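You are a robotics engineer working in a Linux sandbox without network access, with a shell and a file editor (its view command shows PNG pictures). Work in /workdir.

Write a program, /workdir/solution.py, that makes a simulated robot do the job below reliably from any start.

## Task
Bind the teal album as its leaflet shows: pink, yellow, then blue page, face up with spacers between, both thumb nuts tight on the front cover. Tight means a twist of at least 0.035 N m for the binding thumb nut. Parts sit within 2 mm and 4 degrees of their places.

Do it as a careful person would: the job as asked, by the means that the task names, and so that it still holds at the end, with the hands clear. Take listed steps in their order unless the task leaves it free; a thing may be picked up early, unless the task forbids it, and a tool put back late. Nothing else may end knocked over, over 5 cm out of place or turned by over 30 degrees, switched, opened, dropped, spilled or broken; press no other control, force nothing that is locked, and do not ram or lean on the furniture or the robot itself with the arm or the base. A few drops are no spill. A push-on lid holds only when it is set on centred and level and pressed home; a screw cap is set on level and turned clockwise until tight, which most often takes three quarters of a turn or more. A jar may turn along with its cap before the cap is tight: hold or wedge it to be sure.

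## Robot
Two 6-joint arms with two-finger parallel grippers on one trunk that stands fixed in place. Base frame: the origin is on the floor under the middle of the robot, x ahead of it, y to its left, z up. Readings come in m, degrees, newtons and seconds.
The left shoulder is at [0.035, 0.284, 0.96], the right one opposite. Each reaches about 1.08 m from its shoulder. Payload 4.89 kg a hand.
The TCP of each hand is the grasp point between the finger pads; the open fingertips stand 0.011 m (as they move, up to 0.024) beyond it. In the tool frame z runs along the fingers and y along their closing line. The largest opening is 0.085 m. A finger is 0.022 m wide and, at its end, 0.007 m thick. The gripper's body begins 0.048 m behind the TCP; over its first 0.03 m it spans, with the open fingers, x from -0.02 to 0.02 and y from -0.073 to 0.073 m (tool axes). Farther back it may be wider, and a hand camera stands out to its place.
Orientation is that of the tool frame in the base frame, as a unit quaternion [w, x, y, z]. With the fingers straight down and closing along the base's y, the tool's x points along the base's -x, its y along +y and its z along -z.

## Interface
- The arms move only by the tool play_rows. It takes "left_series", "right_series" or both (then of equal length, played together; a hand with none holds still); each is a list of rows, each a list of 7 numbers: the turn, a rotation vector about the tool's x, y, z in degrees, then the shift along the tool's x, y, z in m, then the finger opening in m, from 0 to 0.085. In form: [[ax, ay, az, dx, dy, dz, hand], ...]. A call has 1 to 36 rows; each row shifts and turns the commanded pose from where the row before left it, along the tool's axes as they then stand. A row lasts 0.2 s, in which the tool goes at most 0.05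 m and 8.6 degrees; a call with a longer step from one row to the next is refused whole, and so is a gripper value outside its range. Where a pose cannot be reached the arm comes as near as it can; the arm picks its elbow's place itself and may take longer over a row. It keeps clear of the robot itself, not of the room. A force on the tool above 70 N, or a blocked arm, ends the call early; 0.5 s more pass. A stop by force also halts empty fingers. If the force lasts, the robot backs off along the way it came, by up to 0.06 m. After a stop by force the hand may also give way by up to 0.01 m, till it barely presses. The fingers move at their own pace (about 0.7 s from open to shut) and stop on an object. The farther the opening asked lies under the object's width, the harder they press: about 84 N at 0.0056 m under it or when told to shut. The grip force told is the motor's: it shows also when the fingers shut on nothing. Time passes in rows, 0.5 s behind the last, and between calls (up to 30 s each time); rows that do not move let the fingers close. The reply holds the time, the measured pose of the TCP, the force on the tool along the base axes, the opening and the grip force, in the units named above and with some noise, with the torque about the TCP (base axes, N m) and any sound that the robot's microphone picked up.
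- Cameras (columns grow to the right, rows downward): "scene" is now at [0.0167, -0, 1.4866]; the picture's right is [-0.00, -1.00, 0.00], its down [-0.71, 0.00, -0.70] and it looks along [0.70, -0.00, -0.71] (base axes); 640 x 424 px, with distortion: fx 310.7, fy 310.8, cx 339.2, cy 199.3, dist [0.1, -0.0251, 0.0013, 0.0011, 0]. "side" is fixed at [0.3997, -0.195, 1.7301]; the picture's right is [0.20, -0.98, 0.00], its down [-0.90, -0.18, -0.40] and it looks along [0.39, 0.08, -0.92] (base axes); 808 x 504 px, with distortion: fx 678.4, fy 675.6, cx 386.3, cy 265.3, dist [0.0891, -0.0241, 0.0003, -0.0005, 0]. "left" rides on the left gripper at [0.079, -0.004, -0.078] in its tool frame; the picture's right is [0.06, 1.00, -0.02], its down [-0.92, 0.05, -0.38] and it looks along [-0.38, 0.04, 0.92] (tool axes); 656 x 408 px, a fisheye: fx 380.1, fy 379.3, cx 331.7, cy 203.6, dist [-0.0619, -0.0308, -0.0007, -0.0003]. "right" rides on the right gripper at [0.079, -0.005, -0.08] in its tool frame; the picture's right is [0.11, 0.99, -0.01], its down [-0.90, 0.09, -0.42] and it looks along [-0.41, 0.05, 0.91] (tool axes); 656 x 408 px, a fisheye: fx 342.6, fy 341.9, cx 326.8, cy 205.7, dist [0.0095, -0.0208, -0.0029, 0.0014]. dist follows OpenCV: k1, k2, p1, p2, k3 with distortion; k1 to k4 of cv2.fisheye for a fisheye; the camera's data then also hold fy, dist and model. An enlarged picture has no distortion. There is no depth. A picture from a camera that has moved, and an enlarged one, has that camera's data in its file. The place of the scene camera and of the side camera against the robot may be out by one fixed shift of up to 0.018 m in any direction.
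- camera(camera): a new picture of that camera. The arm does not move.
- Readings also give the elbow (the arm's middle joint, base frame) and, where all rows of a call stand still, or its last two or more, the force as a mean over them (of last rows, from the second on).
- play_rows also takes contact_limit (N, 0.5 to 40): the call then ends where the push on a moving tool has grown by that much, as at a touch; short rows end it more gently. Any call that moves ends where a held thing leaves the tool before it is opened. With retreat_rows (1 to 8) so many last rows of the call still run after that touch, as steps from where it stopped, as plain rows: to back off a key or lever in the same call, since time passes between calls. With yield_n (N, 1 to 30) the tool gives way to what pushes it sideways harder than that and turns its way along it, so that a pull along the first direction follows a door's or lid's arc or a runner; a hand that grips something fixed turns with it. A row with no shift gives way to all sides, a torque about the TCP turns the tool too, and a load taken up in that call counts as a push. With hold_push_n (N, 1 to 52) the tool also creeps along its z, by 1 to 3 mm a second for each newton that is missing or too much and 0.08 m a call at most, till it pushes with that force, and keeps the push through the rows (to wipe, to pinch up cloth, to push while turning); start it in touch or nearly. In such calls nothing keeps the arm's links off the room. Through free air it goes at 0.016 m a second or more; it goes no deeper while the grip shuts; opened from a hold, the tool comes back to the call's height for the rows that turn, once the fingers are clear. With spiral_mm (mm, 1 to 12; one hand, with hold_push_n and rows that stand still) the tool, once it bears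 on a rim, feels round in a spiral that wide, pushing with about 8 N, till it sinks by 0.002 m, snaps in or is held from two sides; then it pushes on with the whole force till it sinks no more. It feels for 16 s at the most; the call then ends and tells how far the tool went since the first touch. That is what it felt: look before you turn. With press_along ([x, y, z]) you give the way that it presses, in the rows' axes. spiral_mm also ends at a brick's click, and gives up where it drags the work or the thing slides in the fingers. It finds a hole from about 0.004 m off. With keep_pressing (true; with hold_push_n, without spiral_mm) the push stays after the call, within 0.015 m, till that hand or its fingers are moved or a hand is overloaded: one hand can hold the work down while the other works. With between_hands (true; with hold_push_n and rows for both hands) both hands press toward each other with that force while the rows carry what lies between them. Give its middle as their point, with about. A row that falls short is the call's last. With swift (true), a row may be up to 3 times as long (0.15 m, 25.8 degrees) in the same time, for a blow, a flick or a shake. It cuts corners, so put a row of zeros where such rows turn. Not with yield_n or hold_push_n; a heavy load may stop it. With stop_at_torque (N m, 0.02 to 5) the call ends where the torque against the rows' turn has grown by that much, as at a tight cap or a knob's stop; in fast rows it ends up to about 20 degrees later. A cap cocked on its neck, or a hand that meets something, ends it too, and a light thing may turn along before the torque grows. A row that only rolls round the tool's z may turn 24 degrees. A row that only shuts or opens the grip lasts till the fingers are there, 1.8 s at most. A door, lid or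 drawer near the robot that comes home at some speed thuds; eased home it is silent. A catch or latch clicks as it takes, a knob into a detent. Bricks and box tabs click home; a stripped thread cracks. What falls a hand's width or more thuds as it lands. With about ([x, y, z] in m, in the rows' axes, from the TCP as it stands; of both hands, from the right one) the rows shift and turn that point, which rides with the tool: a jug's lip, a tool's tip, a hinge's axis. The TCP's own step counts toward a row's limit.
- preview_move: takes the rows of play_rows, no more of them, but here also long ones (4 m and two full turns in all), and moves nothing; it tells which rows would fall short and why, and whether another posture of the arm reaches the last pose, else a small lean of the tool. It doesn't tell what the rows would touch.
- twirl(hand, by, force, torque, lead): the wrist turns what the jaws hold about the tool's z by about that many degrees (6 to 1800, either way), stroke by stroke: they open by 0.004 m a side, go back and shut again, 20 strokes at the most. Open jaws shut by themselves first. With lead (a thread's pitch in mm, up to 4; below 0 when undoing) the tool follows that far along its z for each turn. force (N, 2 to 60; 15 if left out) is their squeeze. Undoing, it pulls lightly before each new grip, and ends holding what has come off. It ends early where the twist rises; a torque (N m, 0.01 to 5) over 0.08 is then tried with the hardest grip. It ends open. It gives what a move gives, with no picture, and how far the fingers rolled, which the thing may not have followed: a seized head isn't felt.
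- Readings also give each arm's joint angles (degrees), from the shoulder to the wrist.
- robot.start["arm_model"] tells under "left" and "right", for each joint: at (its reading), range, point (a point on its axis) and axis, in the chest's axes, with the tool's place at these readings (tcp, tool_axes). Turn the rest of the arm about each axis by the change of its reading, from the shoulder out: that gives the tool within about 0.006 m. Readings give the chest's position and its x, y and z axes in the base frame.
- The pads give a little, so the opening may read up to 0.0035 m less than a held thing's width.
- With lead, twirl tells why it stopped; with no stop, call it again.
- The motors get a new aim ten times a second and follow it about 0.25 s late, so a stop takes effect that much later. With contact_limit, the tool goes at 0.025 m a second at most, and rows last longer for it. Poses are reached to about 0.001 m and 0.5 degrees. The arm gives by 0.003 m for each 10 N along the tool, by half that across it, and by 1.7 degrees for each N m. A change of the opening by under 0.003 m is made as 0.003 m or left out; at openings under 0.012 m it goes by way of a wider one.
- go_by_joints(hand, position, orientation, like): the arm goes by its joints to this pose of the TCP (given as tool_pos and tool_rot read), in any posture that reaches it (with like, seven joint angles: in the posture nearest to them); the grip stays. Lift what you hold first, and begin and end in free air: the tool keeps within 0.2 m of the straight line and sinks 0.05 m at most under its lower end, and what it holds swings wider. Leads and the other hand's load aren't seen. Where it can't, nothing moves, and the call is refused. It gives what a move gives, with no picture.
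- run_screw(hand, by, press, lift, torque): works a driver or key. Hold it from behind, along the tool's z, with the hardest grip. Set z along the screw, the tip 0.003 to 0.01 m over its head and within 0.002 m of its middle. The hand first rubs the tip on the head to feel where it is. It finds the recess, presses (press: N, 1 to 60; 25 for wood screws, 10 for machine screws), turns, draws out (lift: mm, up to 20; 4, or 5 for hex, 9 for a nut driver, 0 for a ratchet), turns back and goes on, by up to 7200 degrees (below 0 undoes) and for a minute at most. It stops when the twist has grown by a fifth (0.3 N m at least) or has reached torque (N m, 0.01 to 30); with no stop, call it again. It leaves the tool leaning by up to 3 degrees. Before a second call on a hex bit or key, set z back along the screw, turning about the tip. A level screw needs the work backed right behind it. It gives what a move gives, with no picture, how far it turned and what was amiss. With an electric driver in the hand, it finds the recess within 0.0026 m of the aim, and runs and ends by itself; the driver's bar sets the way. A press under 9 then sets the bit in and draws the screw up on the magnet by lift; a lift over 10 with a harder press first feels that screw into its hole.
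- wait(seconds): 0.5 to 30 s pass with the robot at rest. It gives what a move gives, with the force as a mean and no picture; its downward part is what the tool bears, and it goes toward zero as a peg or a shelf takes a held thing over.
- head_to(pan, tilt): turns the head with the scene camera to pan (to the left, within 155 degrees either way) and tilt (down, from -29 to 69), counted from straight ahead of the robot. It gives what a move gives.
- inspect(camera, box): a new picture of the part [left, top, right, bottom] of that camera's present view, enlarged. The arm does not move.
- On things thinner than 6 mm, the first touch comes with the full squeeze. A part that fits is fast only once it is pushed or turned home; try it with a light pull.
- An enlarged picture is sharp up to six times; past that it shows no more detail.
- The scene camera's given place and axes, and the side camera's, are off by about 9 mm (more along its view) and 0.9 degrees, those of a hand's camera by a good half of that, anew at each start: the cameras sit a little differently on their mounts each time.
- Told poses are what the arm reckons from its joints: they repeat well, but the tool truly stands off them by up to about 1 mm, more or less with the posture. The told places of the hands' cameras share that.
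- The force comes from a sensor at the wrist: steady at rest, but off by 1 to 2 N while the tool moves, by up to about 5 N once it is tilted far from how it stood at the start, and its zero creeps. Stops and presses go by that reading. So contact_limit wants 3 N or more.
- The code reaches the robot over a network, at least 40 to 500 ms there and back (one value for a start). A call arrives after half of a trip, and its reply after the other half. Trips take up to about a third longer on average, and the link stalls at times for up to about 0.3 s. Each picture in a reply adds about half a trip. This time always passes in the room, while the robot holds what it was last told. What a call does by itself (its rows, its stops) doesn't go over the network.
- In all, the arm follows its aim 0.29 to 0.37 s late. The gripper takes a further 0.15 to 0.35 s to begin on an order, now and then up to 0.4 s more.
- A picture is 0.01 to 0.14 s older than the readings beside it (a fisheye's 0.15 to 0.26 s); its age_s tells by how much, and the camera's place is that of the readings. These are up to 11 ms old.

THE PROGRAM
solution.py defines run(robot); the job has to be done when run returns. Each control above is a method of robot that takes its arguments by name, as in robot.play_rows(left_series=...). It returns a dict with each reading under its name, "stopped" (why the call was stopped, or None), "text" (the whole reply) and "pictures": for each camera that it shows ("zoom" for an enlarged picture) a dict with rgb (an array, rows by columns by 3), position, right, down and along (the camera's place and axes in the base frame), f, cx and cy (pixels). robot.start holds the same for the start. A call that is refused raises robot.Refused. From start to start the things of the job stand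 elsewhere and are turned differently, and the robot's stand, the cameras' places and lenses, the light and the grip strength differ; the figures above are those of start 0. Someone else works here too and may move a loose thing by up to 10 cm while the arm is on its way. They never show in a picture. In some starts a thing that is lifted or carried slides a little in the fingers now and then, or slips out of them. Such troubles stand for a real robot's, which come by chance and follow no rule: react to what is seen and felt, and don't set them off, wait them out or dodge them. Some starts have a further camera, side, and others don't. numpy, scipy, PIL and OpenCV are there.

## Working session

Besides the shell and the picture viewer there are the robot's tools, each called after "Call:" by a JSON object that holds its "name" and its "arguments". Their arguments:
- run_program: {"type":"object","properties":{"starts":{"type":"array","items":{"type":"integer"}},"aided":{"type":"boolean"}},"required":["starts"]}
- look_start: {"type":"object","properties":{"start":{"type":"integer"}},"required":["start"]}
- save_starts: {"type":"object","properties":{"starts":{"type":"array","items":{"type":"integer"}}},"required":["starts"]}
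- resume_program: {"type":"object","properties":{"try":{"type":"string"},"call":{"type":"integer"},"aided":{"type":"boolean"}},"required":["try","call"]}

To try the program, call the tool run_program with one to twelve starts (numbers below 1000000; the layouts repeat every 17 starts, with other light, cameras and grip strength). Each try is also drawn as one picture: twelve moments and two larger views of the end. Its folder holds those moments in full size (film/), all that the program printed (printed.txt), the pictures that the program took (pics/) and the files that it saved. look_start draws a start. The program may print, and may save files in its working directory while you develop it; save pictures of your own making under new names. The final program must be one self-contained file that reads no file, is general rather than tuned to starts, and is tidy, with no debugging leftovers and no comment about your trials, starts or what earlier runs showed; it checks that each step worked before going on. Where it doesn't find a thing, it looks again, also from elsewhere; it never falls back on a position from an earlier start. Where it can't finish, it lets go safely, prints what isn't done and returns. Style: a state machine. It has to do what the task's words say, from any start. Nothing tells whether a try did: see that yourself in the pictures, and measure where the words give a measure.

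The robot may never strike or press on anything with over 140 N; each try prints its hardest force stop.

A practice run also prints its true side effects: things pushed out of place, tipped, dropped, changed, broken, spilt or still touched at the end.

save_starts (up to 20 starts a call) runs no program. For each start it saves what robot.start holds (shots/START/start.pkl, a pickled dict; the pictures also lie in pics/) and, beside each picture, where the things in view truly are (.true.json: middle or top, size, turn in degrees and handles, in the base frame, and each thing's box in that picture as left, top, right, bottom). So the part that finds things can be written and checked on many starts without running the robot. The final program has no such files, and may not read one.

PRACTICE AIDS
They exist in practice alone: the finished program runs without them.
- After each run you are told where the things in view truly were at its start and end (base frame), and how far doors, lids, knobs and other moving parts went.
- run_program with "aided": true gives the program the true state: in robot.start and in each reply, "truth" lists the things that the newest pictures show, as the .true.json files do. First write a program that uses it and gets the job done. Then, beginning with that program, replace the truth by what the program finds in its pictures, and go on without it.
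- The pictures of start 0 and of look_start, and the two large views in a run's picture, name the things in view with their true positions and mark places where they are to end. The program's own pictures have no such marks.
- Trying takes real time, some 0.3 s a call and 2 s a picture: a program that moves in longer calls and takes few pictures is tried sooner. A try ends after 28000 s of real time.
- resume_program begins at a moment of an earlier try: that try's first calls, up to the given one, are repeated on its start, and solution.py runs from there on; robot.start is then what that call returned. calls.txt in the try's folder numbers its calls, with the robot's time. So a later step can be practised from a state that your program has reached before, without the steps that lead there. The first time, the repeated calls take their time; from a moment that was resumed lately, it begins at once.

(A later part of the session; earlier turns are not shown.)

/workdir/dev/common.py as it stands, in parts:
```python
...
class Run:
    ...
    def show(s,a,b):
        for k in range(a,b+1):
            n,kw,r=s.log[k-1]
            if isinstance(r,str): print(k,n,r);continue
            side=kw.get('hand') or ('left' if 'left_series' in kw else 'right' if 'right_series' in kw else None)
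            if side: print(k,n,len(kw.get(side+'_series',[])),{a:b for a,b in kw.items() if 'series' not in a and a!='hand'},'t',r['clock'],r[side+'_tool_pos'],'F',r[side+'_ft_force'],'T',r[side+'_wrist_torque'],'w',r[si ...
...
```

```bash
cd /workdir && cat src/30_detect*; cat dev/x2.py dev/x3.py dev/pics.py
```

```text
# ---------------------------------------------------------------- finding parts

def edge_field(plan):
    """Strength (0 to 1) and doubled direction of the colour edges in a plan, thin light lines left out."""
    size = 2 * int(0.0014 / plan.step) + 1
    colours = cv2.morphologyEx(plan.rgb, cv2.MORPH_OPEN, np.ones((size, size), np.uint8))
    colours = cv2.GaussianBlur(np.sqrt(colours + 8), (0, 0), 0.7)
    dx, dy = (cv2.Sobel(colours, cv2.CV_32F, *order) / 8 for order in ((1, 0), (0, 1)))
    doubled = np.dstack([(dx * dx - dy * dy).sum(-1), (2 * dx * dy).sum(-1)])
    power = np.maximum(norm(doubled), 1e-9)
    strength = np.clip((np.sqrt(power) - 0.12) / 0.25, 0, 1) * ndimage.binary_erosion(plan.clear, iterations=3)
    return (doubled * (strength / power)[..., None]).astype(np.float32)


def find_rectangles(plan, sizes, least):
    """Rectangles of these (length, width) sizes in a plan, as (score, size, level frame), best first."""
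    field = edge_field(plan)
    side = int(2 * norm(plan.half)) + 1
    found = []
    for angle in np.arange(0, 90, 2.5):
        warp = cv2.getRotationMatrix2D(plan.half.astype(float).tolist(), angle, 1)
        warp[:, 2] += side // 2 - plan.half
        along = cv2.warpAffine(field @ level(2 * angle)[:2].astype(np.float32), warp, (side, side))
        upright = cv2.dilate(np.maximum(along, 0) ** 2, np.ones((1, 3), np.uint8))
        lying = cv2.dilate(np.minimum(along, 0) ** 2, np.ones((3, 1), np.uint8))
        for size, quarter in itertools.product(sizes, (0, 1)):
            a, b = np.round(np.roll(size, quarter) / plan.step / 2).astype(int)
            ends, flanks = cv2.blur(upright, (3, 2 * b + 1)), cv2.blur(lying, (2 * a + 1, 3))
            sides = [np.roll(ends, a, 1), np.roll(ends, -a, 1), np.roll(flanks, b, 0), np.roll(flanks, -b, 0)]
            score = sum(sides) / 4
            if score.max() < least:
                continue
            peaks = np.argwhere((score > least) & (score == cv2.dilate(score, np.ones((15, 15), np.uint8))))
            for row, column in peaks:
                place = plan.points(cv2.invertAffineTransform(warp) @ (column, row, 1))
                found.append((score[row, column], size, Pose(plan.frame.R @ turn(UP, angle + 90 * quarter), place)))
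    best = []
    for entry in sorted(found, key=lambda f: -f[0]):
        if all(norm(entry[2].p - other[2].p) > 0.012 for other in best):
            best.append(entry)
    return best


def face_colour(view, pose):
    """The colour of a part's face between its holes, freed of the camera's colour cast."""
    spots = np.array([[(x, y, 0) for x in (-0.003, 0, 0.003)] for y in np.linspace(-0.04, 0.04, 17)])
    colours, seen = view.sample(pose(spots))
    return np.median(colours[seen], 0) / view.cast if seen.any() else np.zeros(3)


def sheet_kind(colour):
    """Which sheet has this colour. Both covers answer FRONT."""
    hue, saturation, value = colorsys.rgb_to_hsv(*colour)
    for kind, low, high in ((YELLOW, 40, 80), (FRONT, 155, 204), (BLUE, 204, 250)):
        if low <= 360 * hue < high and saturation > 0.25:
            return kind
    return PINK if value > 110 and colour[0] + colour[2] > 1.95 * colour[1] else None


def is_brown(colour):
    red, green, blue = colour
    return red > 1.05 * blue and red > green > 0.9 * blue and green < 170


def part_support(views, shape, pose):
    """How well outline and holes are borne out by the views: 0 to 1."""
    scores = []
    for edges in (shape.outline, sum(shape.rims[1:], shape.rims[0])):
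        support, seen = np.array([edge_support(view, edges, pose) for view in views]).T
        scores.append((support * seen).sum() / max(seen.sum(), 0.3 * len(views)))
    return float(np.sqrt(np.prod(scores)))


def distinct(parts):
    """The best part of each group that lies at one place."""
    kept = []
    for part in sorted(parts, key=lambda p: -p.score):
        if all(part.kind != other.kind or norm((part.middle - other.middle)[:2]) > 0.011 for other in kept):
            kept.append(part)
    return kept


def sheet_outlines(view, kit, around, radius):
    """Kind and pose, either way round, of whatever has a sheet's outline and colour."""
    plan = Plan(view, Pose(None, around), radius, 0.001)
    size = (kit[FRONT].high - kit[FRONT].low + kit[PINK].high - kit[PINK].low) / 2
    for _, _, frame in find_rectangles(plan, [size], 0.55)[:10]:
        for centred in (frame, frame @ HALF_TURN):
            kind = sheet_kind(face_colour(view, centred @ Pose(None, -kit[PINK].middle)))
            if kind:
                shape = kit[kind]
                pose = fit_edges([view], shape.outline, centred @ Pose(None, -shape.middle), (2, 3, 0.003, 0.004))
                if edge_support(view, shape.outline, pose)[0] > 0.5:
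                    yield kind, pose


def find_sheets(view, kit, around, radius):
    """Pages and front covers that lie at about the height of `around`."""
    parts = []
    for kind, pose in sheet_outlines(view, kit, around, radius):
        part = Part(kit[kind], pose, part_support([view], kit[kind], pose))
        if part.score > 0.55 and (kind != FRONT or edge_support(view, part.shape.knob, pose)[0] > 0.4):
            parts.append(part)
    return distinct(parts)


def disc_contrast(plan, radius, hole=False):
    """For each pixel, by how much a disc there is lighter (a hole: darker) than its rim, nearly all round."""
    grey = cv2.GaussianBlur(np.sqrt(plan.rgb.mean(-1) + 8), (0, 0), 1.0)
    pad = int(radius / plan.step) + 5
    padded = cv2.copyMakeBorder(grey, pad, pad, pad, pad, cv2.BORDER_REPLICATE)

    def at(angle, distance):
        x, y = pad + np.round(level(angle)[:2] * distance).astype(int)
        return padded[y:y + grey.shape[0], x:x + grey.shape[1]]

    steps = np.array([at(a, radius / plan.step - 2.5) - at(a, radius / plan.step + 2.5) for a in range(0, 360, 20)])
    return -steps if hole else steps


def best_spots(plan, score, least, count):
    """The places of a score's highest peaks."""
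    score = np.where(plan.clear, cv2.GaussianBlur(score, (0, 0), 0.8), 0).astype(np.float32)
    for _ in range(count):
        _, best, _, pixel = cv2.minMaxLoc(score)
        if best < least:
            return
        near = cv2.getRectSubPix(score, (3, 3), pixel)
        (left, right), (above, below) = near[1, ::2], near[::2, 1]
        nudge = np.array([right - left, below - above]) / (4 * best - 2 * np.array([left + right, above + below]) + 1e-6)
        cv2.circle(score, pixel, 9, 0, -1)
        yield plan.points(pixel + nudge)


def bar_guesses(view, kit, around, radius):
    """Level poses of whatever has about a spacer's outline."""
    plan = Plan(view, Pose(None, around), radius, 0.001)
    sizes = [np.array([94, width]) * kit.mm for width in (14, 18, 22)]
    return [frame @ Pose(turn(UP, 90)) for _, _, frame in find_rectangles(plan, sizes, 0.62)[:25]]


def hole_pair_guesses(view, kit, around, radius):
    """Poses of spacers that would explain two dark spots."""
    plan = Plan(view, Pose(None, around), radius, 0.0007)
    darkness = np.clip(disc_contrast(plan, 0.85 * kit[SPACER].hole_radius, hole=True), -1, 1.5).mean(0)
    guesses = []
    for a, b in itertools.combinations(best_spots(plan, darkness, 0.8, 60), 2):
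        excess = norm(b - a) - kit.pitch
        if abs(excess) < 0.25 * kit.pitch:
            sights = np.array([(hole - view.pose.p) / (hole - view.pose.p)[2] for hole in (a, b)])
            effect = sights @ unit(b - a) * (-1, 1)
            rises = -excess * effect / (effect @ effect + 0.002)
            if np.abs(rises).max() < 0.015:
                a, b = np.array([a, b]) + rises[:, None] * sights
                across = unit(np.cross(b - a, UP))
                guesses.append(Pose(np.column_stack([across, unit(b - a), np.cross(across, unit(b - a))]), (a + b) / 2))
    return guesses


def fit_spacer(view, kit, guess):
    """The spacer at about `guess`; it may lean on something."""
    shape, best = kit[SPACER], None
    for aside, roll in itertools.product((0, -0.004, 0.004), (0, -22, 22)):
        start = guess @ Pose(turn((0, 1, 0), roll), (aside, 0, 0))
        pose = fit_edges([view], shape.edges, start, (8, 3, 0.004, 0.004), (0.003, 0.002, 0.001, 0.0006))
        part = Part(shape, pose, part_support([view], shape, pose))
        if best is None or part.score > best.score + 0.02:
            best = part
        if best.score > 0.9:
            break
    return best


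def find_spacers(view, kit, around, radius):
    """Brown bars with two holes. Those with a low score want a closer look."""
    parts = []
    for guess in hole_pair_guesses(view, kit, around, radius) + bar_guesses(view, kit, around, radius):
        colours, _ = view.sample(guess([[(0, y, 0) for y in np.linspace(-0.018, 0.018, 12)]]))
        plain = np.ptp(colours.mean(-1)) < 0.5 * colours.mean()
        known = any(part.score > 0.9 and norm(part.middle - guess.p) < 0.012 for part in parts)
        if plain and not known and is_brown(face_colour(view, guess)):
            parts.append(fit_spacer(view, kit, guess))
    return distinct(part for part in parts if part.score > 0.5)


def find_nuts(view, kit, around, radius):
    """Upright thumb nuts whose tops are at about the height of `around`."""
    shape = kit[NUT]
    plan = Plan(view, Pose(None, around), radius, 0.0005)
    hole = np.clip(disc_contrast(plan, shape.hole_radius, hole=True), 0, 2).mean(0) / 2
    rim = np.clip(np.abs(disc_contrast(plan, shape.high[0])), 0, 1).mean(0)
    parts = []
    for place in best_spots(plan, hole * rim, 0.35, 12):
        pose = fit_edges([view], shape.edges, Pose(None, place), (0.1, 0.1, 0.002, 0.003), (0.0015, 0.001))
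        colours, _ = view.sample(pose([Edges.circle(np.zeros(3), 5 * kit.mm).points]))
        red, green, blue = np.median(colours[0], 0) / view.cast
        plain = np.ptp(np.percentile(colours.mean(-1), (10, 90))) < 0.3 * colours.mean()
        part = Part(shape, pose, part_support([view], shape, pose))
        if plain and min(red, green) > 0.85 * blue and part.score > 0.75:
            parts.append(part)
    return distinct(parts)


def tip_outline(view, kit, tip):
    """The outline that a post's end shows from this camera, drawn round the tip on the tip's level."""
    rings = np.vstack([Edges.circle(tip - depth * kit.mm * UP, radius * kit.mm).points
                       for depth, radius in ((0, 1.52), (1.5, 2.52), (8.5, 2.52))])
    flat = view.pose.p + (rings - view.pose.p) * (tip - view.pose.p)[2] / (rings - view.pose.p)[:, 2:] - tip
    hull = flat[ConvexHull(flat[:, :2]).vertices]
    loop = np.vstack([hull, hull[:1]])
    length = np.append(0, np.cumsum(norm(np.diff(loop, axis=0))))
    points = np.column_stack([np.interp(np.arange(0, length[-1], 0.0004), length, c) for c in loop.T])
    normals = unit(np.cross(np.roll(points, -1, 0) - np.roll(points, 1, 0), UP))
    free = normals @ level(bearing(view.pose.p - tip)) < 0.3
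    return Edges(points[free], normals[free])


def edge_match(plan, edges):
    """For each pixel, how strongly (0 to 1) the colour changes across these edges when drawn round it."""
    colours = cv2.GaussianBlur(np.sqrt(plan.rgb + 8), (0, 0), 1.2)
    dx, dy = (cv2.Sobel(colours, cv2.CV_32F, *order) / 8 for order in ((1, 0), (0, 1)))
    total = 0
    for (x, y, _), (nx, ny, _) in zip(edges.points / plan.step, edges.normals):
        across, along = norm(dx * nx + dy * ny), norm(dx * ny - dy * nx)
        strength = np.maximum(across - along, 0) / (across + 0.12) * plan.clear
        total = total + cv2.warpAffine(strength, np.array([[1, 0, -x], [0, 1, -y]]), strength.shape[::-1])
    return total / len(edges.points)


def find_tip(view, kit, near, radius):
    """The end of a brass post within `radius` of `near`, at that height, as (score, point) candidates."""
    plan = Plan(view, Pose(None, near), radius + 0.007, 0.00012)
    outline = tip_outline(view, kit, near)
    score = edge_match(plan, outline) + 0.5 * edge_match(plan, Edges.circle(np.zeros(3), kit.tip_radius))
    tips = []
    for place in best_spots(plan, score, 0.68, 3):
        red, green, blue = (view.sample([place + 0.75 * outline.points])[0][0] / view.cast).T
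        column, row = np.round(plan.pixels(place)).astype(int)
        if np.mean((red > 1.3 * blue) & (green > 1.15 * blue) & (red > 0.85 * green)) > 0.5:
            tips.append((score[row, column], place))
    return tips


def find_posts(view, kit, album, radius=0.007):
    """The album's frame as the tips of both posts show it, or None. Their spacing gives their distance."""
    pairs = [(a[0] + b[0], a[1], b[1])
             for a, b in itertools.product(*(find_tip(view, kit, tip, radius) for tip in album(kit.tips)))
             if abs(norm(b[1] - a[1]) - kit.pitch) < 0.0012]
    if not pairs:
        return None
    _, a, b = max(pairs, key=lambda pair: pair[0])
    between = view.pose.p + ((a + b) / 2 - view.pose.p) * kit.pitch / norm(b - a)
    return Pose(turn(UP, bearing(b - a) - 90), between - kit.post_height * UP)


def find_parts(view, kit, kinds, around, radius):
    """Parts of these kinds that rest at about the height of `around`."""
    parts = []
    for finder, group, height in ((find_sheets, {PINK, YELLOW, BLUE, FRONT}, 2.5), (find_spacers, {SPACER}, 6),
                                  (find_nuts, {NUT}, 11)):
        if group & set(kinds):
            parts += finder(view, kit, around + UP * height * kit.mm, radius)
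    return [part for part in parts if part.kind in kinds]


def refit(views, part, freedom, reaches=(0.004, 0.002, 0.001, 0.0006)):
    """A part's pose, adjusted to new pictures. Its score tells how well the last of them bears it out."""
    pose = fit_edges(views, part.shape.edges, part.pose, freedom, reaches)
    return Part(part.shape, pose, part_support(views[-1:], part.shape, pose))


def lies_at(view, part):
    """Whether the picture shows a part of this kind at this pose."""
    pose = fit_edges([view], part.shape.outline, part.pose, (1, 1, 0.001, 0.001), (0.002, 0.001))
    colour = face_colour(view, pose)
    return (norm(pose.p - part.pose.p) < 0.0025 and pose.angle_to(part.pose) < 4
            and edge_support(view, part.shape.outline, pose)[0] > 0.55
            and (is_brown(colour) if part.kind == SPACER else sheet_kind(colour) == part.kind))


def nut_gap(view, shape, seat):
    """How far a nut on the post stands above this seat, or None if there is none. Wants a slanting view."""
    guesses = [Part(shape, seat.shifted(UP * gap)) for gap in np.arange(0, 0.009, 0.002)]
    nut = max((refit([view], guess, (0.1, 0.1, 0.001, 0.002), (0.002, 0.001, 0.0005)) for guess in guesses),
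              key=lambda part: part.score)
    sight = nut.pose.p - view.pose.p
    on_post = view.pose.p + sight * ((seat.p - view.pose.p)[:2] @ sight[:2]) / (sight[:2] @ sight[:2])
    return on_post[2] - seat.p[2] if nut.score > 0.7 else None
def _x(job):
    np.set_printoptions(suppress=True)
    arm,bench,shape=job.arm,job.bench,job.shape
    def rel(): 
        p=arm.pose@job.hold
        return np.r_[(p.p-job.seat.p)*1e3,arm.roll(arm.pose),p.tilt].round(1)
    def say(t): print(t,rel(),arm.force,arm.torque,arm.width,arm.reply['clock'],*[l for l in arm.reply['text'].split('\n') if not l.startswith(('left','right','chest','head','clock','stopped'))])
    job.align()
    job.hold=Pose(swing(job.hold.R[:,2],-UP)@job.hold.R,job.hold.p)
    hover = hover_pose(bench, shape, job.seat, job.hold)
    arm.settle(hover,-UP*0.006); say('h')
    arm.feel(-UP,0.014,0.0008,limit=3); say('f')
    z=job.seat.p[2]-shape.thickness+0.0045+0.0238
    down=-UP+0.17*level(bearing(arm.base-job.seat.p))
    def spin(by,row,rest=0,**kw):
        n=int(abs(by)/row)+1
        return arm.play([arm.aim@Pose(turn(UP,by*k/n)) for k in range(1,n+1)],rest,**kw)
    look=lambda: arm.look(job.seat.p,0.06)
    for k in range(13):
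        arm.move(arm.aim.shifted(down*0.005),rest=2); say('p')
        st=spin(150-arm.roll(arm.aim),8.4,stop_at_torque=0.03); say('s')
        if st and k>6: break
        if not st: arm.move(arm.aim.shifted(-down*0.0045))
        arm.set_opening(0.023); arm.move(arm.aim.at_height(z))
        spin(-140-arm.roll(arm.aim),23,3); arm.reconcile(); look(); arm.set_opening(0)
    arm.aim=arm.pose
    arm.play([],rest=4);say('r')
    for depth in (0.005,0.008):
        arm.set_opening(0.023); arm.move(arm.aim.at_height(z))
        spin(-140-arm.roll(arm.aim),23,3); arm.reconcile(); look(); arm.set_opening(0); say('c')
        arm.move(arm.aim.shifted(down*depth),step=0.003,rest=3); say('p')
        for k in range(6):
            spin(1.5,8,rest=3*(k%2)); say('t')
        arm.move(arm.aim.shifted(-down*depth),rest=3); say('p')
    arm.set_opening(0.023);spin(-140-arm.roll(arm.aim),23,3);look();job.back_off(0.05);arm.play([],rest=3);look()
_EXPERIMENT=_x
def _x(job):
    job.tight=False; job.arm.squeeze=0
    return State.ALIGN
_EXPERIMENT=_x
from common import *
r=Run(sys.argv[1]);calls=[]
for a in sys.argv[2:]:
    lo,hi=(a.split('-')*2)[:2];calls+=[c for c in sorted(r.files) if int(lo)<=c<=int(hi)]
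ims=[]
for c in calls:
    v=r.view(c);j=v.job;T=[]
    if j.bench:
        T.append(j.bench.album(j.bench.kit.tips))
        if j.hold and v.tool: T.append(Part(j.shape,v.tool@j.hold))
        elif v.state=='GRASP': T.append(j.part)
    ims.append(annotate(v,*T))
sheet_of(ims,min(4,len(ims)),size=480 if len(ims)>3 else 620)
```

```bash
cd /workdir && ls runs; cat runs/019_start14/notes.txt | cut -c1-170
```

```text
002_start0
003_start0
005_start0
005_start1
006_start3
007_start11
007_start12
007_start13
007_start15
007_start19
007_start5
007_start7
007_start9
008_start0
008_start12
008_start19
009_start0
009_start13
009_start14
009_start19
010_start13
011_start13
012_start13
013_start19
014_start13
015_start13
015_start14
015_start19
016_start19
017_start19
018_start19
019_start14
#0 t652 cpu1 ALIGN thumb nut right w15.7 F[ 0.38 -0.14 -0.69] hold [ 0.1  0.1 15.5] tilt 0.3
#2 t655 cpu1 MOUNT thumb nut right w15.7 F[-0.18 -0.37 -0.97] hold [ 0.1  0.1 15.4] tilt 0.4 album [661.7 -77.2 745.8] -48.0
   #6 stopped in row 12 (right hand): the force on the tool changed by as much as was asked; the commanded pos
   > mount -3.1
#6 t663 cpu1 SCREW thumb nut right w15.7 F[ 0.1  0.6 -0.7] hold [ 0.1  0.1 15.4] tilt 0.0
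   > twist 0.03 roll 150 z 4.2 sunk 0.2 [-2.09 -0.23 10.7 ] [ 0.4 -1.5  9.7] 0.02 96.0
#12 t677 cpu1 SCREW thumb nut right w25.3 F[ 0.4 -1.1 -0.6]
   > twist 0.03 roll 150 z -0.2 sunk 0.5 [-2.11 -1.95 10.55] [0.4 0.8 9.6] 0.02 96.0
#19 t700 cpu1 SCREW thumb nut right w25.3 F[ 0.5 -0.4 -0.3]
   #22 stopped in row 3 (right hand): the torque grew by the amount asked; the commanded pose is now the measu
   > twist 0.03 roll -144 z -0.1 sunk -0.2 [-0.03 -1.28 10.82] [-0.1 -0.1 -0.4] 0.02 95.6
#25 t709 cpu1 TIGHTEN thumb nut right w25.3 F[ 0.4 -0.1 -0.2]
   > twist 0.05 roll -139 z -0.0 sunk 0.1 [ 0.27  0.45 11.02] [-0.5  0.8 11.3] 0.01 95.6
#32 t722 cpu1 SCREW thumb nut right w25.3 F[ 0.1 -0.1 -0.9]
   #35 stopped in row 32 (right hand): the torque grew by the amount asked; the commanded pose is now the meas
   > twist 0.03 roll 100 z -0.0 sunk 0.7 [-0.16  1.12  9.98] [0.5 0.5 0.6] 0.01 95.7
#38 t743 cpu2 TIGHTEN thumb nut right w25.3 F[ 0.3 -0.2 -0.5]
   > twist 0.05 roll -139 z -0.8 sunk 0.0 [0.33 0.57 8.38] [ 0.8 -1.1  8.6] 0.02 95.1
#45 t756 cpu2 SCREW thumb nut right w25.3 F[ 0.3 -0.9 -0.6]
   > twist 0.03 roll 149 z -0.4 sunk 0.6 [ 0.09 -0.07  9.76] [ 1.2 -1.2  8.9] 0.01 95.9
#52 t778 cpu2 SCREW thumb nut right w25.3 F[ 0.4  0.3 -1. ]
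   > twist 0.03 roll 150 z 0.1 sunk 0.6 [0.08 0.96 9.77] [1.4 1.9 8.4] 0.02 95.7
#59 t800 cpu2 SCREW thumb nut right w25.3 F[ 0.1  0.  -0.5]
   > twist 0.03 roll 150 z -0.3 sunk 0.7 [0.53 0.96 8.62] [1.  1.5 8.4] 0.01 95.7
#66 t821 cpu2 SCREW thumb nut right w25.3 F[-0.4 -0.3 -0.2]
   > twist 0.03 roll 150 z -0.2 sunk 0.7 [-0.67 -1.26 10.7 ] [1.2 0.7 9.6] 0.0 95.6
#73 t841 cpu2 SCREW thumb nut right w25.3 F[ 0.1 -0.5 -1. ]
   > twist 0.03 roll 150 z -0.0 sunk 0.9 [-0.41 -1.4   9.76] [ 0.3 -1.2  9.7] 0.02 95.4
#80 t864 cpu2 SCREW thumb nut right w25.3 F[-0.1 -0.3 -1. ]
   #83 stopped in row 11 (right hand): the torque grew by the amount asked; the commanded pose is now the meas
   > twist 0.03 roll -73 z 0.2 sunk 0.0 [-0.23 -1.38  9.79] [1.1 0.3 1. ] 0.01 95.5
#86 t877 cpu2 TIGHTEN thumb nut right w25.3 F[ 1.   0.1 -0.5]
   > twist 0.05 roll -138 z -0.6 sunk 0.0 [ 0.65  1.19 10.43] [ 0.2 -0.2 11.4] 0.01 95.5
#93 t891 cpu2 SCREW thumb nut right w25.3 F[ 0.5 -0.6  0.3]
   #96 stopped in row 26 (right hand): the torque grew by the amount asked; the commanded pose is now the meas
   > twist 0.03 roll 53 z -0.6 sunk 0.4 [0.87 0.76 9.16] [0.5 0.6 0.4] 0.0 95.8
#99 t909 cpu2 TIGHTEN thumb nut right w25.3 F[ 0.4 -0.7 -1.4]
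   #102 stopped in row 14 (right hand): the torque grew by the amount asked; the commanded pose is now the mea
   > twist 0.05 roll -142 z 0.1 sunk -0.1 [0.44 0.48 9.54] [ 0.  -0.4 -0.5] -0.01 95.6
#106 t923 cpu2 VERIFY thumb nut right w25.0 F[-0.1 -0.2 -0.9]
   > gap 0.0008682986550571092
#108 t930 cpu2 CHOOSE thumb nut right w85.1 F[-1.06 -0.95 -0.47]
#108 t930 cpu2 SEARCH thumb nut right w85.1 F[-1.06 -0.95 -0.47]
#110 t933 cpu3 CHOOSE thumb nut right w85.1 F[-0.34 -0.7  -1.34]
#112 t936 cpu3 GRASP thumb nut right w85.1 F[ 0.31 -0.31 -0.84]
#120 t951 cpu4 ALIGN thumb nut right w15.4 F[ 1.   0.2 -1.5] hold [ 0.1  0.1 15.5] tilt 0.3
#122 t953 cpu4 MOUNT thumb nut right w15.4 F[ 0.33 -0.64 -1.03] hold [ 0.1  0.1 15.8] tilt 0.3 album [661.2 -78.7 745.8] -48.1
   #126 stopped in row 10 (right hand): the force on the tool changed by as much as was asked; the commanded p
   > mount -2.6
#126 t961 cpu4 SCREW thumb nut right w15.4 F[-0.5 -0.9  0.1] hold [ 0.1  0.1 15.8] tilt 0.0
   > twist 0.03 roll 150 z 5.1 sunk 0.6 [-0.05  0.29 11.33] [ 0.8 -0.8 10.1] 0.03 96.0
#132 t977 cpu4 SCREW thumb nut right w24.0 F[ 0.5 -0.4 -0.8]
   > twist 0.03 roll 150 z -0.4 sunk 0.6 [ 0.24  0.67 10.78] [1.  0.9 8.9] 0.02 95.4
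#139 t1000 cpu4 SCREW thumb nut right w24.0 F[ 0.7 -0.1 -0.7]
   #142 stopped in row 15 (right hand): the torque grew by the amount asked; the commanded pose is now the mea
   > twist 0.03 roll -42 z -0.0 sunk 0.1 [ 0.49  0.59 10.7 ] [ 0.7 -0.2  1.4] 0.02 95.1
#145 t1014 cpu4 TIGHTEN thumb nut right w24.0 F[ 0.4  0.1 -0.5]
   > twist 0.05 roll -138 z -0.2 sunk 0.1 [-0.42  0.64 10.83] [ 0.2 -0.7 11.2] 0.01 96.2
#152 t1027 cpu4 SCREW thumb nut right w25.3 F[ 0.7 -0.9 -0.6]
   > twist 0.03 roll 150 z -0.0 sunk 1.0 [ 0.23 -0.34 11.06] [ 0.4 -1.6 10.5] 0.02 95.3
#159 t1051 cpu5 SCREW thumb nut right w24.0 F[ 0.6 -0.8 -1. ]
   #162 stopped in row 20 (right hand): the torque grew by the amount asked; the commanded pose is now the mea
   > twist 0.03 roll 5 z -0.9 sunk 0.2 [ 0.03 -1.62  8.51] [ 1.4 -0.2  0.8] 0.01 95.1
#165 t1068 cpu5 TIGHTEN thumb nut right w24.0 F[ 0.7 -0.2 -0.5]
   > twist 0.05 roll -139 z -0.1 sunk 0.0 [-0.11 -1.58 11.17] [-0.1  0.3 11.6] 0.02 95.3
#172 t1081 cpu5 SCREW thumb nut right w25.3 F[-0.1 -0.4 -0.2]
   #175 stopped in row 6 (right hand): the torque grew by the amount asked; the commanded pose is now the meas
   > twist 0.03 roll -112 z -0.2 sunk -0.1 [-0.71  0.36 11.13] [ 0.8 -0.2 -0.1] 0.01 95.8
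#178 t1091 cpu5 TIGHTEN thumb nut right w25.3 F[ 0.  -0.1 -0.9]
   > twist 0.05 roll -138 z -0.2 sunk 0.1 [-0.37  0.72 10.95] [ 0.2 -1.1 11.6] 0.02 95.8
#185 t1104 cpu5 SCREW thumb nut right w25.3 F[ 0.5  0.3 -1.2]
   > twist 0.03 roll 150 z -0.1 sunk 0.8 [ 0.32  1.19 10.44] [ 0.2 -0.2  8.8] 0.02 95.5
#192 t1128 cpu5 SCREW thumb nut right w25.3 F[-0.6  0.5 -1.3]
   > twist 0.03 roll 150 z -0.1 sunk 0.8 [-0.71  1.3  10.14] [ 0.9 -1.3  9.9] 0.01 96.5
#199 t1149 cpu5 SCREW thumb nut right w25.0 F[ 0.4 -1.  -0.7]
   #202 stopped in row 14 (right hand): the torque grew by the amount asked; the commanded pose is now the mea
   > twist 0.03 roll -48 z -0.1 sunk 0.2 [-0.52 -2.   10.86] [ 0.6 -0.5  0. ] 0.03 95.6
#205 t1162 cpu5 TIGHTEN thumb nut right w25.3 F[ 0.6  0.1 -0.8]
   > twist 0.05 roll -139 z -0.3 sunk 0.0 [ 0.5   1.12 10.72] [ 0.2 -1.3 11.8] 0.02 95.7
#212 t1176 cpu5 SCREW thumb nut right w25.3 F[ 0.3 -0.4 -1.2]
   > twist 0.03 roll 150 z -0.1 sunk 0.8 [ 0.16  0.55 10.26] [0.7 0.6 9.5] 0.03 95.9
#219 t1198 cpu5 SCREW thumb nut right w24.0 F[ 0.3 -0.1 -1.4]
   #222 stopped in row 36 (right hand): the torque grew by the amount asked; the commanded pose is now the mea
   > twist 0.03 roll 127 z -0.3 sunk 0.2 [ 0.24 -0.84 10.52] [ 0.7 -0.5  0.1] 0.02 95.8
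#225 t1220 cpu5 TIGHTEN thumb nut right w24.0 F[ 1.2  0.2 -1. ]
   > twist 0.05 roll -139 z -0.4 sunk 0.0 [ 0.17 -1.39 11.1 ] [ 0.1 -1.1 11.1] 0.02 95.9
#232 t1233 cpu5 SCREW thumb nut right w25.0 F[ 0.8 -0.1 -0.8]
   #235 stopped in row 16 (right hand): the torque grew by the amount asked; the commanded pose is now the mea
   > twist 0.03 roll -24 z -0.3 sunk 0.2 [ 0.57  0.93 11.03] [0.1 0.  1.1] 0.01 95.7
#238 t1248 cpu6 TIGHTEN thumb nut right w25.3 F[ 0.3  0.2 -0.9]
   #241 stopped in row 5 (right hand): the torque grew by the amount asked; the commanded pose is now the meas
   > twist 0.05 roll -148 z -0.5 sunk -0.1 [ 0.26  1.27 10.59] [1.3 0.3 0.7] 0.06 95.6
#245 t1258 cpu6 VERIFY thumb nut right w25.3 F[-0.6 -0.3 -1.5]
   > gap 0.0006669151423960296
#247 t1265 cpu6 CHOOSE thumb nut right w85.1 F[-0.65 -1.17 -1.06]
#247 t1265 cpu6 FINISH thumb nut right w85.1 F[-0.65 -1.17 -1.06] album [661.2 -79.7 745.8] -47.7
   > The album is bound and both thumb nuts are tight.
```

```bash
cd /workdir && ls runs/019_start14 runs/019_start14/film; cat runs/019_start14/printed.txt | tail -30; cd dev; python3 -c "
from common import *
r=Run('019_start14'); r.show(93,106); r.show(232,245); print(r.log[240][2]['text'])"; cat ../runs/018_start19/notes.txt | tail -40 | cut -c1-200
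```

```text
runs/019_start14:
calls.txt
film
film.png
log.pkl
notes.txt
pics
printed.txt
solution.py

runs/019_start14/film:
00_0s.png
01_43s.png
02_82s.png
03_138s.png
04_203s.png
05_295s.png
06_424s.png
07_583s.png
08_821s.png
09_961s.png
10_1124s.png
11_1271s.png
The album is bound and both thumb nuts are tight.
93 play_rows 1 {} t 890.9 [0.6821, -0.0593, 0.8137] F [0.5, -0.6, 0.3] T [0.08, 0.08, 0.01] w 0.0253 0.0 
94 play_rows 4 {} t 893.2 [0.6821, -0.0593, 0.8137] F [0.7, -0.4, 0.2] T [0.08, 0.12, 0.0] w 0.0157 95.7 
95 play_rows 3 {} t 894.6 [0.682, -0.0594, 0.8136] F [0.9, 0.9, 9.5] T [0.03, 0.14, 0.02] w 0.0157 95.1 
96 play_rows 36 {'stop_at_torque': 0.03} t 903.1 [0.6818, -0.0595, 0.8132] F [0.5, 0.6, 0.4] T [-0.08, 0.07, 0.0] w 0.0157 95.8 stopped in row 26 (right hand): the torque grew by the amoun
97 play_rows 4 {} t 905.2 [0.6818, -0.0595, 0.8133] F [0.5, 0.3, -0.9] T [-0.06, 0.09, 0.01] w 0.0253 0.0 
98 play_rows 1 {} t 906.3 [0.6818, -0.0595, 0.8142] F [0.8, -0.3, -1.2] T [0.03, 0.12, 0.01] w 0.0253 0.1 
99 play_rows 9 {} t 909.0 [0.682, -0.0595, 0.8144] F [0.4, -0.7, -1.4] T [0.09, 0.06, 0.0] w 0.0253 0.2 
100 play_rows 4 {} t 911.5 [0.682, -0.0595, 0.8144] F [0.6, -0.6, -1.2] T [0.08, 0.1, 0.0] w 0.0157 95.9 
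101 play_rows 3 {} t 913.0 [0.6819, -0.0595, 0.8143] F [0.5, 0.4, 10.2] T [0.05, 0.16, 0.0] w 0.0157 95.4 
102 play_rows 16 {'stop_at_torque': 0.05} t 917.9 [0.6819, -0.0597, 0.8144] F [0.0, -0.4, -0.5] T [0.02, 0.01, -0.01] w 0.0157 95.6 stopped in row 14 (right hand): the torque grew by the amoun
103 play_rows 4 {} t 919.9 [0.6819, -0.0597, 0.8144] F [0.0, -0.5, -1.1] T [0.06, 0.0, 0.02] w 0.0253 0.0 
104 play_rows 1 {} t 921.0 [0.6819, -0.0597, 0.8144] F [-0.2, -0.3, -1.3] T [0.04, -0.01, 0.02] w 0.025 0.0 
105 play_rows 1 {} t 922.1 [0.682, -0.0594, 0.8137] F [-0.5, -0.2, -0.4] T [0.02, -0.06, 0.01] w 0.0253 0.2 
106 play_rows 2 {} t 923.4 [0.6818, -0.0598, 0.8324] F [-0.1, -0.2, -0.9] T [0.04, -0.01, 0.0] w 0.025 0.0 
232 play_rows 1 {} t 1232.8 [0.6415, -0.0983, 0.814] F [0.8, -0.1, -0.8] T [0.01, 0.13, 0.02] w 0.025 0.1 
233 play_rows 4 {} t 1235.3 [0.6415, -0.0983, 0.8141] F [1.0, 0.2, -0.6] T [0.01, 0.17, 0.02] w 0.0157 95.9 
234 play_rows 3 {} t 1236.8 [0.6413, -0.0984, 0.8139] F [0.7, 1.2, 11.5] T [-0.01, 0.19, 0.02] w 0.0157 95.4 
235 play_rows 36 {'stop_at_torque': 0.03} t 1242.2 [0.6411, -0.0982, 0.8137] F [0.1, 0.0, 1.1] T [0.02, 0.03, 0.01] w 0.0157 95.7 stopped in row 16 (right hand): the torque grew by the amoun
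236 play_rows 4 {} t 1244.3 [0.6411, -0.0982, 0.8138] F [-0.5, -0.2, -0.9] T [0.03, -0.05, 0.03] w 0.0253 0.0 
237 play_rows 1 {} t 1245.4 [0.6411, -0.0982, 0.8137] F [-0.2, -0.2, -0.7] T [0.03, -0.02, 0.03] w 0.0253 0.0 
238 play_rows 6 {} t 1247.5 [0.6412, -0.0982, 0.8137] F [0.3, 0.2, -0.9] T [-0.03, 0.05, 0.01] w 0.0253 0.2 
239 play_rows 4 {} t 1249.8 [0.6413, -0.0983, 0.8139] F [0.3, 0.5, -0.5] T [-0.04, 0.06, 0.02] w 0.0157 94.8 
240 play_rows 3 {} t 1251.2 [0.6411, -0.0984, 0.8137] F [0.2, 1.4, 11.4] T [-0.06, 0.12, 0.03] w 0.0157 95.6 
241 play_rows 16 {'stop_at_torque': 0.05} t 1252.9 [0.6412, -0.0984, 0.8138] F [1.3, 0.3, 0.7] T [-0.01, 0.19, 0.06] w 0.0157 95.6 stopped in row 5 (right hand): the torque grew by the amount
242 play_rows 4 {} t 1255.0 [0.6412, -0.0984, 0.8139] F [0.8, -0.1, -0.8] T [0.01, 0.13, 0.01] w 0.0253 0.1 
243 play_rows 1 {} t 1256.1 [0.6412, -0.0984, 0.8138] F [0.9, -0.1, -0.8] T [0.01, 0.14, 0.01] w 0.0253 0.0 
244 play_rows 1 {} t 1257.2 [0.6412, -0.0984, 0.8138] F [0.2, -0.7, -1.3] T [0.09, 0.04, 0.02] w 0.0253 0.0 
245 play_rows 2 {} t 1258.5 [0.6409, -0.0984, 0.8322] F [-0.6, -0.3, -1.5] T [0.05, -0.08, 0.01] w 0.0253 0.5 
clock: 1252.9
left_tool_pos: [0.3363, 0.651, 1.1793]
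left_tool_rot: [0.0, -0.511, 0.859, 0.0]
left_ft_force: [-0.2, -0.6, 0.2]
left_wrist_torque: [0.09, -0.03, 0.0]
left_gripper_width: 0.0851
left_grip_force: 0.1
left_joint angles: [-61.7, -21.0, 0.0, 101.5, 80.5, 90.0, -0.2]
left_elbow: [-0.006, 0.283, 1.3571]
right_tool_pos: [0.6412, -0.0984, 0.8138]
right_tool_rot: [-0.001, 0.992, -0.128, 0.005]
right_ft_force: [1.3, 0.3, 0.7]
right_wrist_torque: [-0.01, 0.19, 0.06]
right_gripper_width: 0.0157
right_grip_force: 95.6
right_joint angles: [17.4, 35.6, 0.0, 94.3, 130.4, 90.1, -147.9]
right_elbow: [0.294, -0.3391, 1.3061]
right joints allow a turn about the tool's z of: [320.0, -20.0]
chest position: [-0.0, 0.0, 0.9601]
chest axes: [[1.0, 0.0, 0.0], [0.0, 1.0, 0.0], [0.0, 0.0, 1.0]]
head pan, tilt: [-5.1, 51.7]
stopped in row 5 (right hand): the torque grew by the amount asked; the commanded pose is now the measured one
   #6 play_rows stopped: stopped in row 13 (left hand): the force on the tool changed by as much as was asked; the commanded pose now lies on the row's line, as far along as the tool got
   > f [ -0.4   0.6   4.8 -10.9   0.3] [-0.1  0.   0.7] [-0.02  0.    0.04] 0.0143 612.3
   > p [ -0.4   0.5   4.6 -11.    0.3] [-0.29  1.39 10.62] [-0.02  0.04  0.04] 0.0143 613.6
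   > s [ -1.   -0.2   4.5 150.1   0.4] [ 0.8 -1.2 10.9] [ 0.03 -0.07  0.02] 0.0143 618.9
   > p [  -1.2    0.5    2.2 -140.     0.1] [ 0.54 -0.82  9.63] [-0.02  0.06  0.03] 0.0148 630.2
   > s [ -1.4  -0.1   1.4 150.1   0.3] [0.4 1.1 8.2] [-0.01  0.    0.03] 0.0148 638.3
   > p [  -1.3    0.6    1.5 -139.9    0.3] [-1.4  -1.11  8.38] [-0.02 -0.02  0.01] 0.0148 649.7
   > s [ -1.3   0.1   0.8 149.8   0.2] [-1.  -1.3  8.4] [-0.09  0.04  0.02] 0.0148 659.4
   > p [  -1.3    0.5    2.2 -139.9    0.4] [-1.78 -0.9  10.3 ] [-0.09  0.01  0.02] 0.0143 670.7
   > s [ -1.4   0.1   1.6 149.9   0.4] [ 0.1 -1.6  8.1] [ 0.05 -0.13  0.03] 0.0143 679.2
   > p [  -1.7    0.5    2.1 -140.     0.1] [-2.63  1.11 10.75] [-0.02  0.01  0.  ] 0.0148 690.5
   > s [ -1.6   0.2   1.5 150.    0.3] [ 1.7 -0.6  8.4] [-0.06 -0.08  0.02] 0.0148 703.5
   > p [  -1.5    0.7    1.7 -139.6    0.3] [-1.51 -1.15 10.16] [-0.02  0.03  0.02] 0.0148 714.6
   > s [ -1.6   0.    1.1 149.8   0.2] [1.  0.  8.1] [-0.15  0.    0.04] 0.0148 724.3
   > p [  -1.6    0.5    2.  -140.     0.4] [-1.72 -0.96 10.46] [-0.08  0.04  0.03] 0.0143 735.8
   > s [ -1.7   0.2   1.3 149.8   0.3] [0.3 1.3 8.7] [-0.02 -0.03  0.03] 0.0143 743.7
   > p [  -1.6    0.8    1.9 -139.8    0.2] [-1.63 -1.13 10.39] [-0.04  0.03  0.02] 0.0148 755.2
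   > s [ -1.6   0.4   1.4 149.9   0.2] [-1.6 -1.5  8.8] [-0.05 -0.14  0.03] 0.0148 764.9
   > p [  -1.8    1.     2.1 -140.1    0.3] [-0.14 -0.8   9.79] [-0.03 -0.07  0.02] 0.0148 776.6
   #72 play_rows stopped: stopped in row 9 (left hand): the torque grew by the amount asked; the commanded pose is now the measured one
   > s [ -1.3   1.2   1.9 -77.7   0.3] [-0.4  0.6  1.4] [0.02 0.04 0.  ] 0.0148 779.3
   > r [ -1.3   1.2   1.9 -77.5   0.3] [-0.27  0.17  0.43] [0.03 0.02 0.03] 0.0148 780.9
   > c [  -1.8    1.     1.9 -139.6    0.5] [-0.08  0.1  -0.03] [-0.05 -0.02  0.02] 0.0148 788.1
   > p [  -1.6    0.9    1.7 -139.6    0.6] [-2.46  1.   10.79] [-0.02  0.07  0.03] 0.0148 789.8
   > t [  -1.5    1.     1.7 -138.2    0.8] [ 0.  -0.7 10.1] [-0.06  0.02  0.05] 0.0148 790.7
   > t [  -1.4    1.2    1.7 -136.6    0.7] [ 0.21 -0.77 10.21] [ 0.02 -0.06  0.06] 0.0148 792.3
   > t [  -1.4    1.2    1.6 -135.5    0.6] [-0.2  1.  10.4] [-0.02  0.03  0.14] 0.0148 793.2
   > t [  -1.4    1.4    1.6 -134.1    0.5] [ 0.44 -0.85 10.1 ] [ 0.   -0.06  0.09] 0.0148 794.8
   > t [  -1.3    1.2    1.5 -132.3    0.6] [ 0.3  1.4 10.1] [-0.03 -0.02  0.11] 0.0148 795.8
   > t [  -1.3    1.3    1.5 -130.9    0.9] [ 0.32 -0.58  7.61] [-0.04  0.    0.1 ] 0.0143 797.3
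   > p [  -1.3    1.3    1.6 -130.8    0.7] [0.06 0.09 0.26] [ 0.   -0.06  0.05] 0.0143 798.9
   > c [  -1.4    1.1    2.6 -139.4    0.6] [-0.57 -0.34 -0.23] [ 0.06 -0.08  0.02] 0.0148 805.5
   > p [  -1.3    1.3    2.3 -139.5    0.7] [-1.6  -0.76 16.34] [-0.06 -0.02  0.01] 0.0148 807.4
   > t [  -1.2    1.3    2.2 -138.5    0.9] [ 0.   0.4 15.8] [-0.11 -0.11  0.11] 0.0148 808.4
   > t [  -1.2    1.4    2.1 -136.8    1. ] [ 0.33  0.34 15.87] [-0.02 -0.09  0.11] 0.0148 809.9
   > t [  -1.3    1.4    2.  -135.7    0.6] [-0.4  2.1 16.3] [-0.02 -0.12  0.12] 0.0148 810.9
   > t [  -1.     1.4    1.8 -134.     0.7] [-1.14 -0.55 16.5 ] [ 0.   -0.04  0.08] 0.0148 812.4
   > t [  -1.     1.4    1.6 -132.4    0.9] [ 0.3  0.1 16. ] [-0.07 -0.07  0.09] 0.0148 813.3
   > t [  -1.2    1.5    1.4 -130.9    0.9] [ 0.85  0.12 13.28] [-0.02 -0.07  0.09] 0.0148 814.9
   > p [  -1.8    1.3    1.7 -130.7    0.6] [ 0.17 -0.01  0.22] [ 0.03 -0.1   0.04] 0.0148 816.4
```

```bash
cd /workdir && cat src/35_calib.py; grep -n "" runs/008_start12/printed.txt | tail -30 | cut -c1-160; grep -h -B2 -A3 "^   > [A-Z]" runs/015_*/notes.txt | cut -c1-150 | head -60
```

```text
# ---------------------------------------------------------------- hand camera calibration

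def teal_mask(rgb):
    r, g, b = np.moveaxis(cv2.GaussianBlur(rgb, (0, 0), 0.8), -1, 0)
    return (g - r > 0.25 * g + 8) & (g - r > 0.56 * (b - r)) & (b - r > 0.55 * (g - r))


def blobs(mask, least_area):
    """Outer contours of a mask, largest first."""
    contours, _ = cv2.findContours(mask.astype(np.uint8), cv2.RETR_EXTERNAL, cv2.CHAIN_APPROX_NONE)
    contours = sorted(contours, key=cv2.contourArea, reverse=True)
    return [c[:, 0] for c in contours if cv2.contourArea(c) >= least_area]


def enclosing_rectangle(points):
    """The level frame (x along the longer side) and the size of the smallest rectangle round points."""
    (x, y), (a, b), angle = cv2.minAreaRect((points[:, :2] * 1000).astype(np.float32))
    frame = Pose(turn(UP, angle if a > b else angle + 90), (x / 1000, y / 1000, points[0, 2]))
    return frame, np.array([max(a, b), min(a, b)]) / 1000


def at_cover_size(view, frame, size):
    """A rectangle's frame, slid along the line of sight to where it has about a cover's size."""
    return Pose(frame.R, view.pose.p + (frame.p - view.pose.p) * np.sqrt(COVER_AREA / size.prod()))


def find_mat(view):
    """Pixel outlines of the dark mat and of the teal cover nearest to its middle, or None."""
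    rgb = cv2.medianBlur(view.rgb, 5) + 4
    light = rgb.mean(-1)
    depth = view.pose.p[2] - 1
    found = []
    for outline in blobs(teal_mask(view.rgb), 200):
        if view.rays(outline)[:, 2].max() > -0.2:
            continue
        cover, size = enclosing_rectangle(view.on_level(outline, depth))
        ring = view.project(cover(Edges.rectangle(-0.65 * size[0], 0.65 * size[0], 1.4 * size[1]).points))
        columns, rows = np.clip(np.round(ring), 0, view.size - 1).astype(int).T
        slate = np.median(rgb[rows, columns], 0)
        face, _ = view.sample(cover([Edges.circle(np.zeros(3), 0.4 * size[1]).points]))
        if not 1.1 < size[0] / size[1] < 1.6 or slate[1] > 0.8 * np.median(face[..., 1]):
            continue
        alike = (norm(rgb / light[..., None] - slate / slate.mean()) < 0.14) & (light < 1.35 * slate.mean())
        labels, _ = ndimage.label(ndimage.binary_opening(alike))
        mask = np.isin(labels, labels[rows, columns]) & (labels > 0)
        if mask.any():
            hull = cv2.convexHull(np.argwhere(mask)[:, ::-1].astype(np.int32))[:, 0]
            mat, extent = enclosing_rectangle(view.on_level(hull, depth))
            if 4.2 < extent[0] / size[0] < 6.5 and 1.8 < extent[1] / size[1] < 3.8:
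                found.append((norm(cover.p - mat.p), hull, outline))
    return min(found, key=lambda f: f[0])[1:] if found else None


def cover_dots(view, near):
    """The frame and size of the teal cover nearest to `near`, and the pixels of its white dots."""
    found = []
    for contour in blobs(teal_mask(view.rgb), (0.07 / view.pixel_size(near.p)) ** 2):
        frame, size = enclosing_rectangle(view.on_level(contour, near.p[2]))
        if contour.min() > 0 and np.all(contour.max(0) < view.size - 1) and 1.2 < size[0] / size[1] < 1.45:
            found.append((frame, size))
    if not found:
        return None
    frame, size = min(found, key=lambda f: norm(f[0].p - near.p))
    if frame.R[:, 0] @ near.R[:, 0] < 0:
        frame = frame @ HALF_TURN
    step = size[0] / 500
    plan = Plan(view, frame, size / 2 - 0.003, step)
    red = cv2.GaussianBlur(plan.rgb[..., 0], (0, 0), 1.0)
    bright = cv2.morphologyEx(red, cv2.MORPH_TOPHAT, np.ones((17, 17), np.uint8))
    teal = teal_mask(plan.rgb)
    _, labels, stats, centres = cv2.connectedComponentsWithStats((bright > 0.4 * np.percentile(bright, 99.5)).astype(np.uint8))
    ring = 10 * np.array([level(a)[:2] for a in range(0, 360, 30)])
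    dots = []
    for centre, (_, _, w, h, area) in zip(centres[1:], stats[1:]):
        around = np.round(centre + ring).astype(int)
        if (12 < area < 130 and abs(w - h) < 3 and around.min() >= 0 and np.all(around.max(0) <= 2 * plan.half)
                and teal[around[:, 1], around[:, 0]].all()):
            dots.append(centre)
    if len(dots) < 30:
        return None
    return frame, size, view.project(plan.points(dots))


def colour_cast(view, frame, size):
    """The tint that this camera gives to the slate-grey mat round a cover."""
    colours, seen = view.sample(frame([Edges.rectangle(-0.6 * size[0], 0.6 * size[0], 1.25 * size[1]).points]))
    tint = np.median(colours[seen] / (colours[seen].mean(-1, keepdims=True) + 1), 0) / MAT_TINT
    return tint / tint.mean()


def solve_camera_error(sightings):
    """How a hand camera truly sits on its bracket, from one cover's dots seen from several poses.

    Takes (view, frame, size, dot pixels) tuples. Returns the correction of the told camera pose,
    the cover's height and how far the views disagree (m)."""
    marks, names = np.empty((0, 2)), []
    for view, frame, size, pixels in sightings:
        places = frame.inverse()(view.on_level(pixels, frame.p[2]))[:, :2] / size * (0.128, 0.097)
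        gaps, name = cKDTree(marks).query(places)
        fresh = gaps > 0.003
        name[fresh] = len(marks) + np.arange(fresh.sum())
        marks = np.vstack([marks, places[fresh]])
        names.append(name)
    name = np.concatenate(names)
    counts = np.bincount(name)[:, None]
    rays = [view.rays(pixels) @ view.pose.R for view, _, _, pixels in sightings]
    middle = sightings[0][1].p

    def scatter(x, jitter):
        error, normal = Pose.from_vector(x[:6]), np.array([x[7], x[8], 1.0])
        hits = []
        for (view, *_), local, shake in zip(sightings, rays, jitter):
            camera = view.told @ Pose.from_vector(shake) @ error
            ways = local @ camera.R.T
            hits.append(camera.p + ways * ((middle + x[6] * UP - camera.p) @ normal / (ways @ normal))[:, None])
        hits = np.vstack(hits)[:, :2]
        means = np.column_stack([np.bincount(name, hits[:, k]) for k in (0, 1)]) / counts
        return hits - means[name]

    spread = np.array([0.02] * 3 + [0.01] * 3 + [0.1, 0.002, 0.002])
    shake_spread = np.tile([0.0002] * 3 + [0.0001] * 3, len(sightings))
    still = np.zeros((len(sightings), 6))
    rough = least_squares(lambda x: np.r_[scatter(x * spread, still).ravel() / 0.0005, x], np.zeros(9)).x

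    def misfit(x):
        gaps = scatter(x[:9] * spread, (x[9:] * shake_spread).reshape(-1, 6)).ravel() / 0.0001
        return np.r_[gaps / (1 + gaps ** 2) ** 0.25, x]

    x = least_squares(misfit, np.r_[rough, still.ravel()], max_nfev=25).x[:9] * spread
    gaps = norm(scatter(x, still))
    worst = max(np.median(part) for part in np.split(gaps, np.cumsum([len(n) for n in names])[:-1]))
    return Pose.from_vector(x[:6]), middle[2] + x[6], worst
1:GRASP, spacer: it is no longer between the fingers
2:THREAD, spacer: it stuck 7 mm above its seat
3:THREAD, spacer: it stuck 45 mm above its seat
4:THREAD, spacer: it stuck 37 mm above its seat
5:THREAD, spacer: it stuck 37 mm above its seat
6:THREAD, spacer: it stuck 7 mm above its seat
7:THREAD, spacer: it stuck 7 mm above its seat
8:THREAD, spacer: it stuck 7 mm above its seat
9:THREAD, spacer: it stuck 37 mm above its seat
10:THREAD, spacer: it stuck 37 mm above its seat
11:Not done: spacer, pink page, spacer, yellow page, spacer, blue page, spacer, front cover, thumb nut, thumb nut
#241 t548 cpu22 CHOOSE front cover left w85.3 F[-0.56 -0.24 -0.22]
#244 t560 cpu22 GRASP front cover right w85.3 F[-0.12 -0.12  0.25]
   > GRASP, front cover: it is no longer between the fingers
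#246 t566 cpu22 RECOVER front cover right w33.3 F[-0.13  0.1   0.18]
#248 t569 cpu22 CHOOSE front cover right w33.3 F[-0.5  0.   0.1]
   > CHOOSE, front cover: it is not where it was seen
#250 t575 cpu22 RECOVER front cover right w85.3 F[-0.76 -0.17 -0.24]
#251 t576 cpu22 CHOOSE front cover right w85.3 F[-0.8  -0.24 -0.36]
#251 t576 cpu22 SEARCH front cover right w85.3 F[-0.8  -0.24 -0.36]
--
#267 t617 cpu30 CHOOSE thumb nut right w85.1 F[-0.33 -0.47 -0.67]
#269 t621 cpu32 GRASP thumb nut right w85.1 F[-0.06  0.21 -0.86]
   > GRASP, thumb nut: it is no longer between the fingers
#271 t624 cpu32 RECOVER thumb nut right w24.3 F[ 0.02 -0.1  -0.41]
#273 t628 cpu32 CHOOSE thumb nut right w24.3 F[ 0.  -0.3 -0.5]
   > CHOOSE, thumb nut: it is not where it was seen
#275 t631 cpu33 RECOVER thumb nut right w85.1 F[ 0.17 -0.34 -0.32]
#276 t632 cpu33 CHOOSE thumb nut right w85.1 F[ 0.14 -0.46 -0.45]
#278 t635 cpu33 GRASP thumb nut right w85.1 F[-0.04  0.66 -0.54]
```

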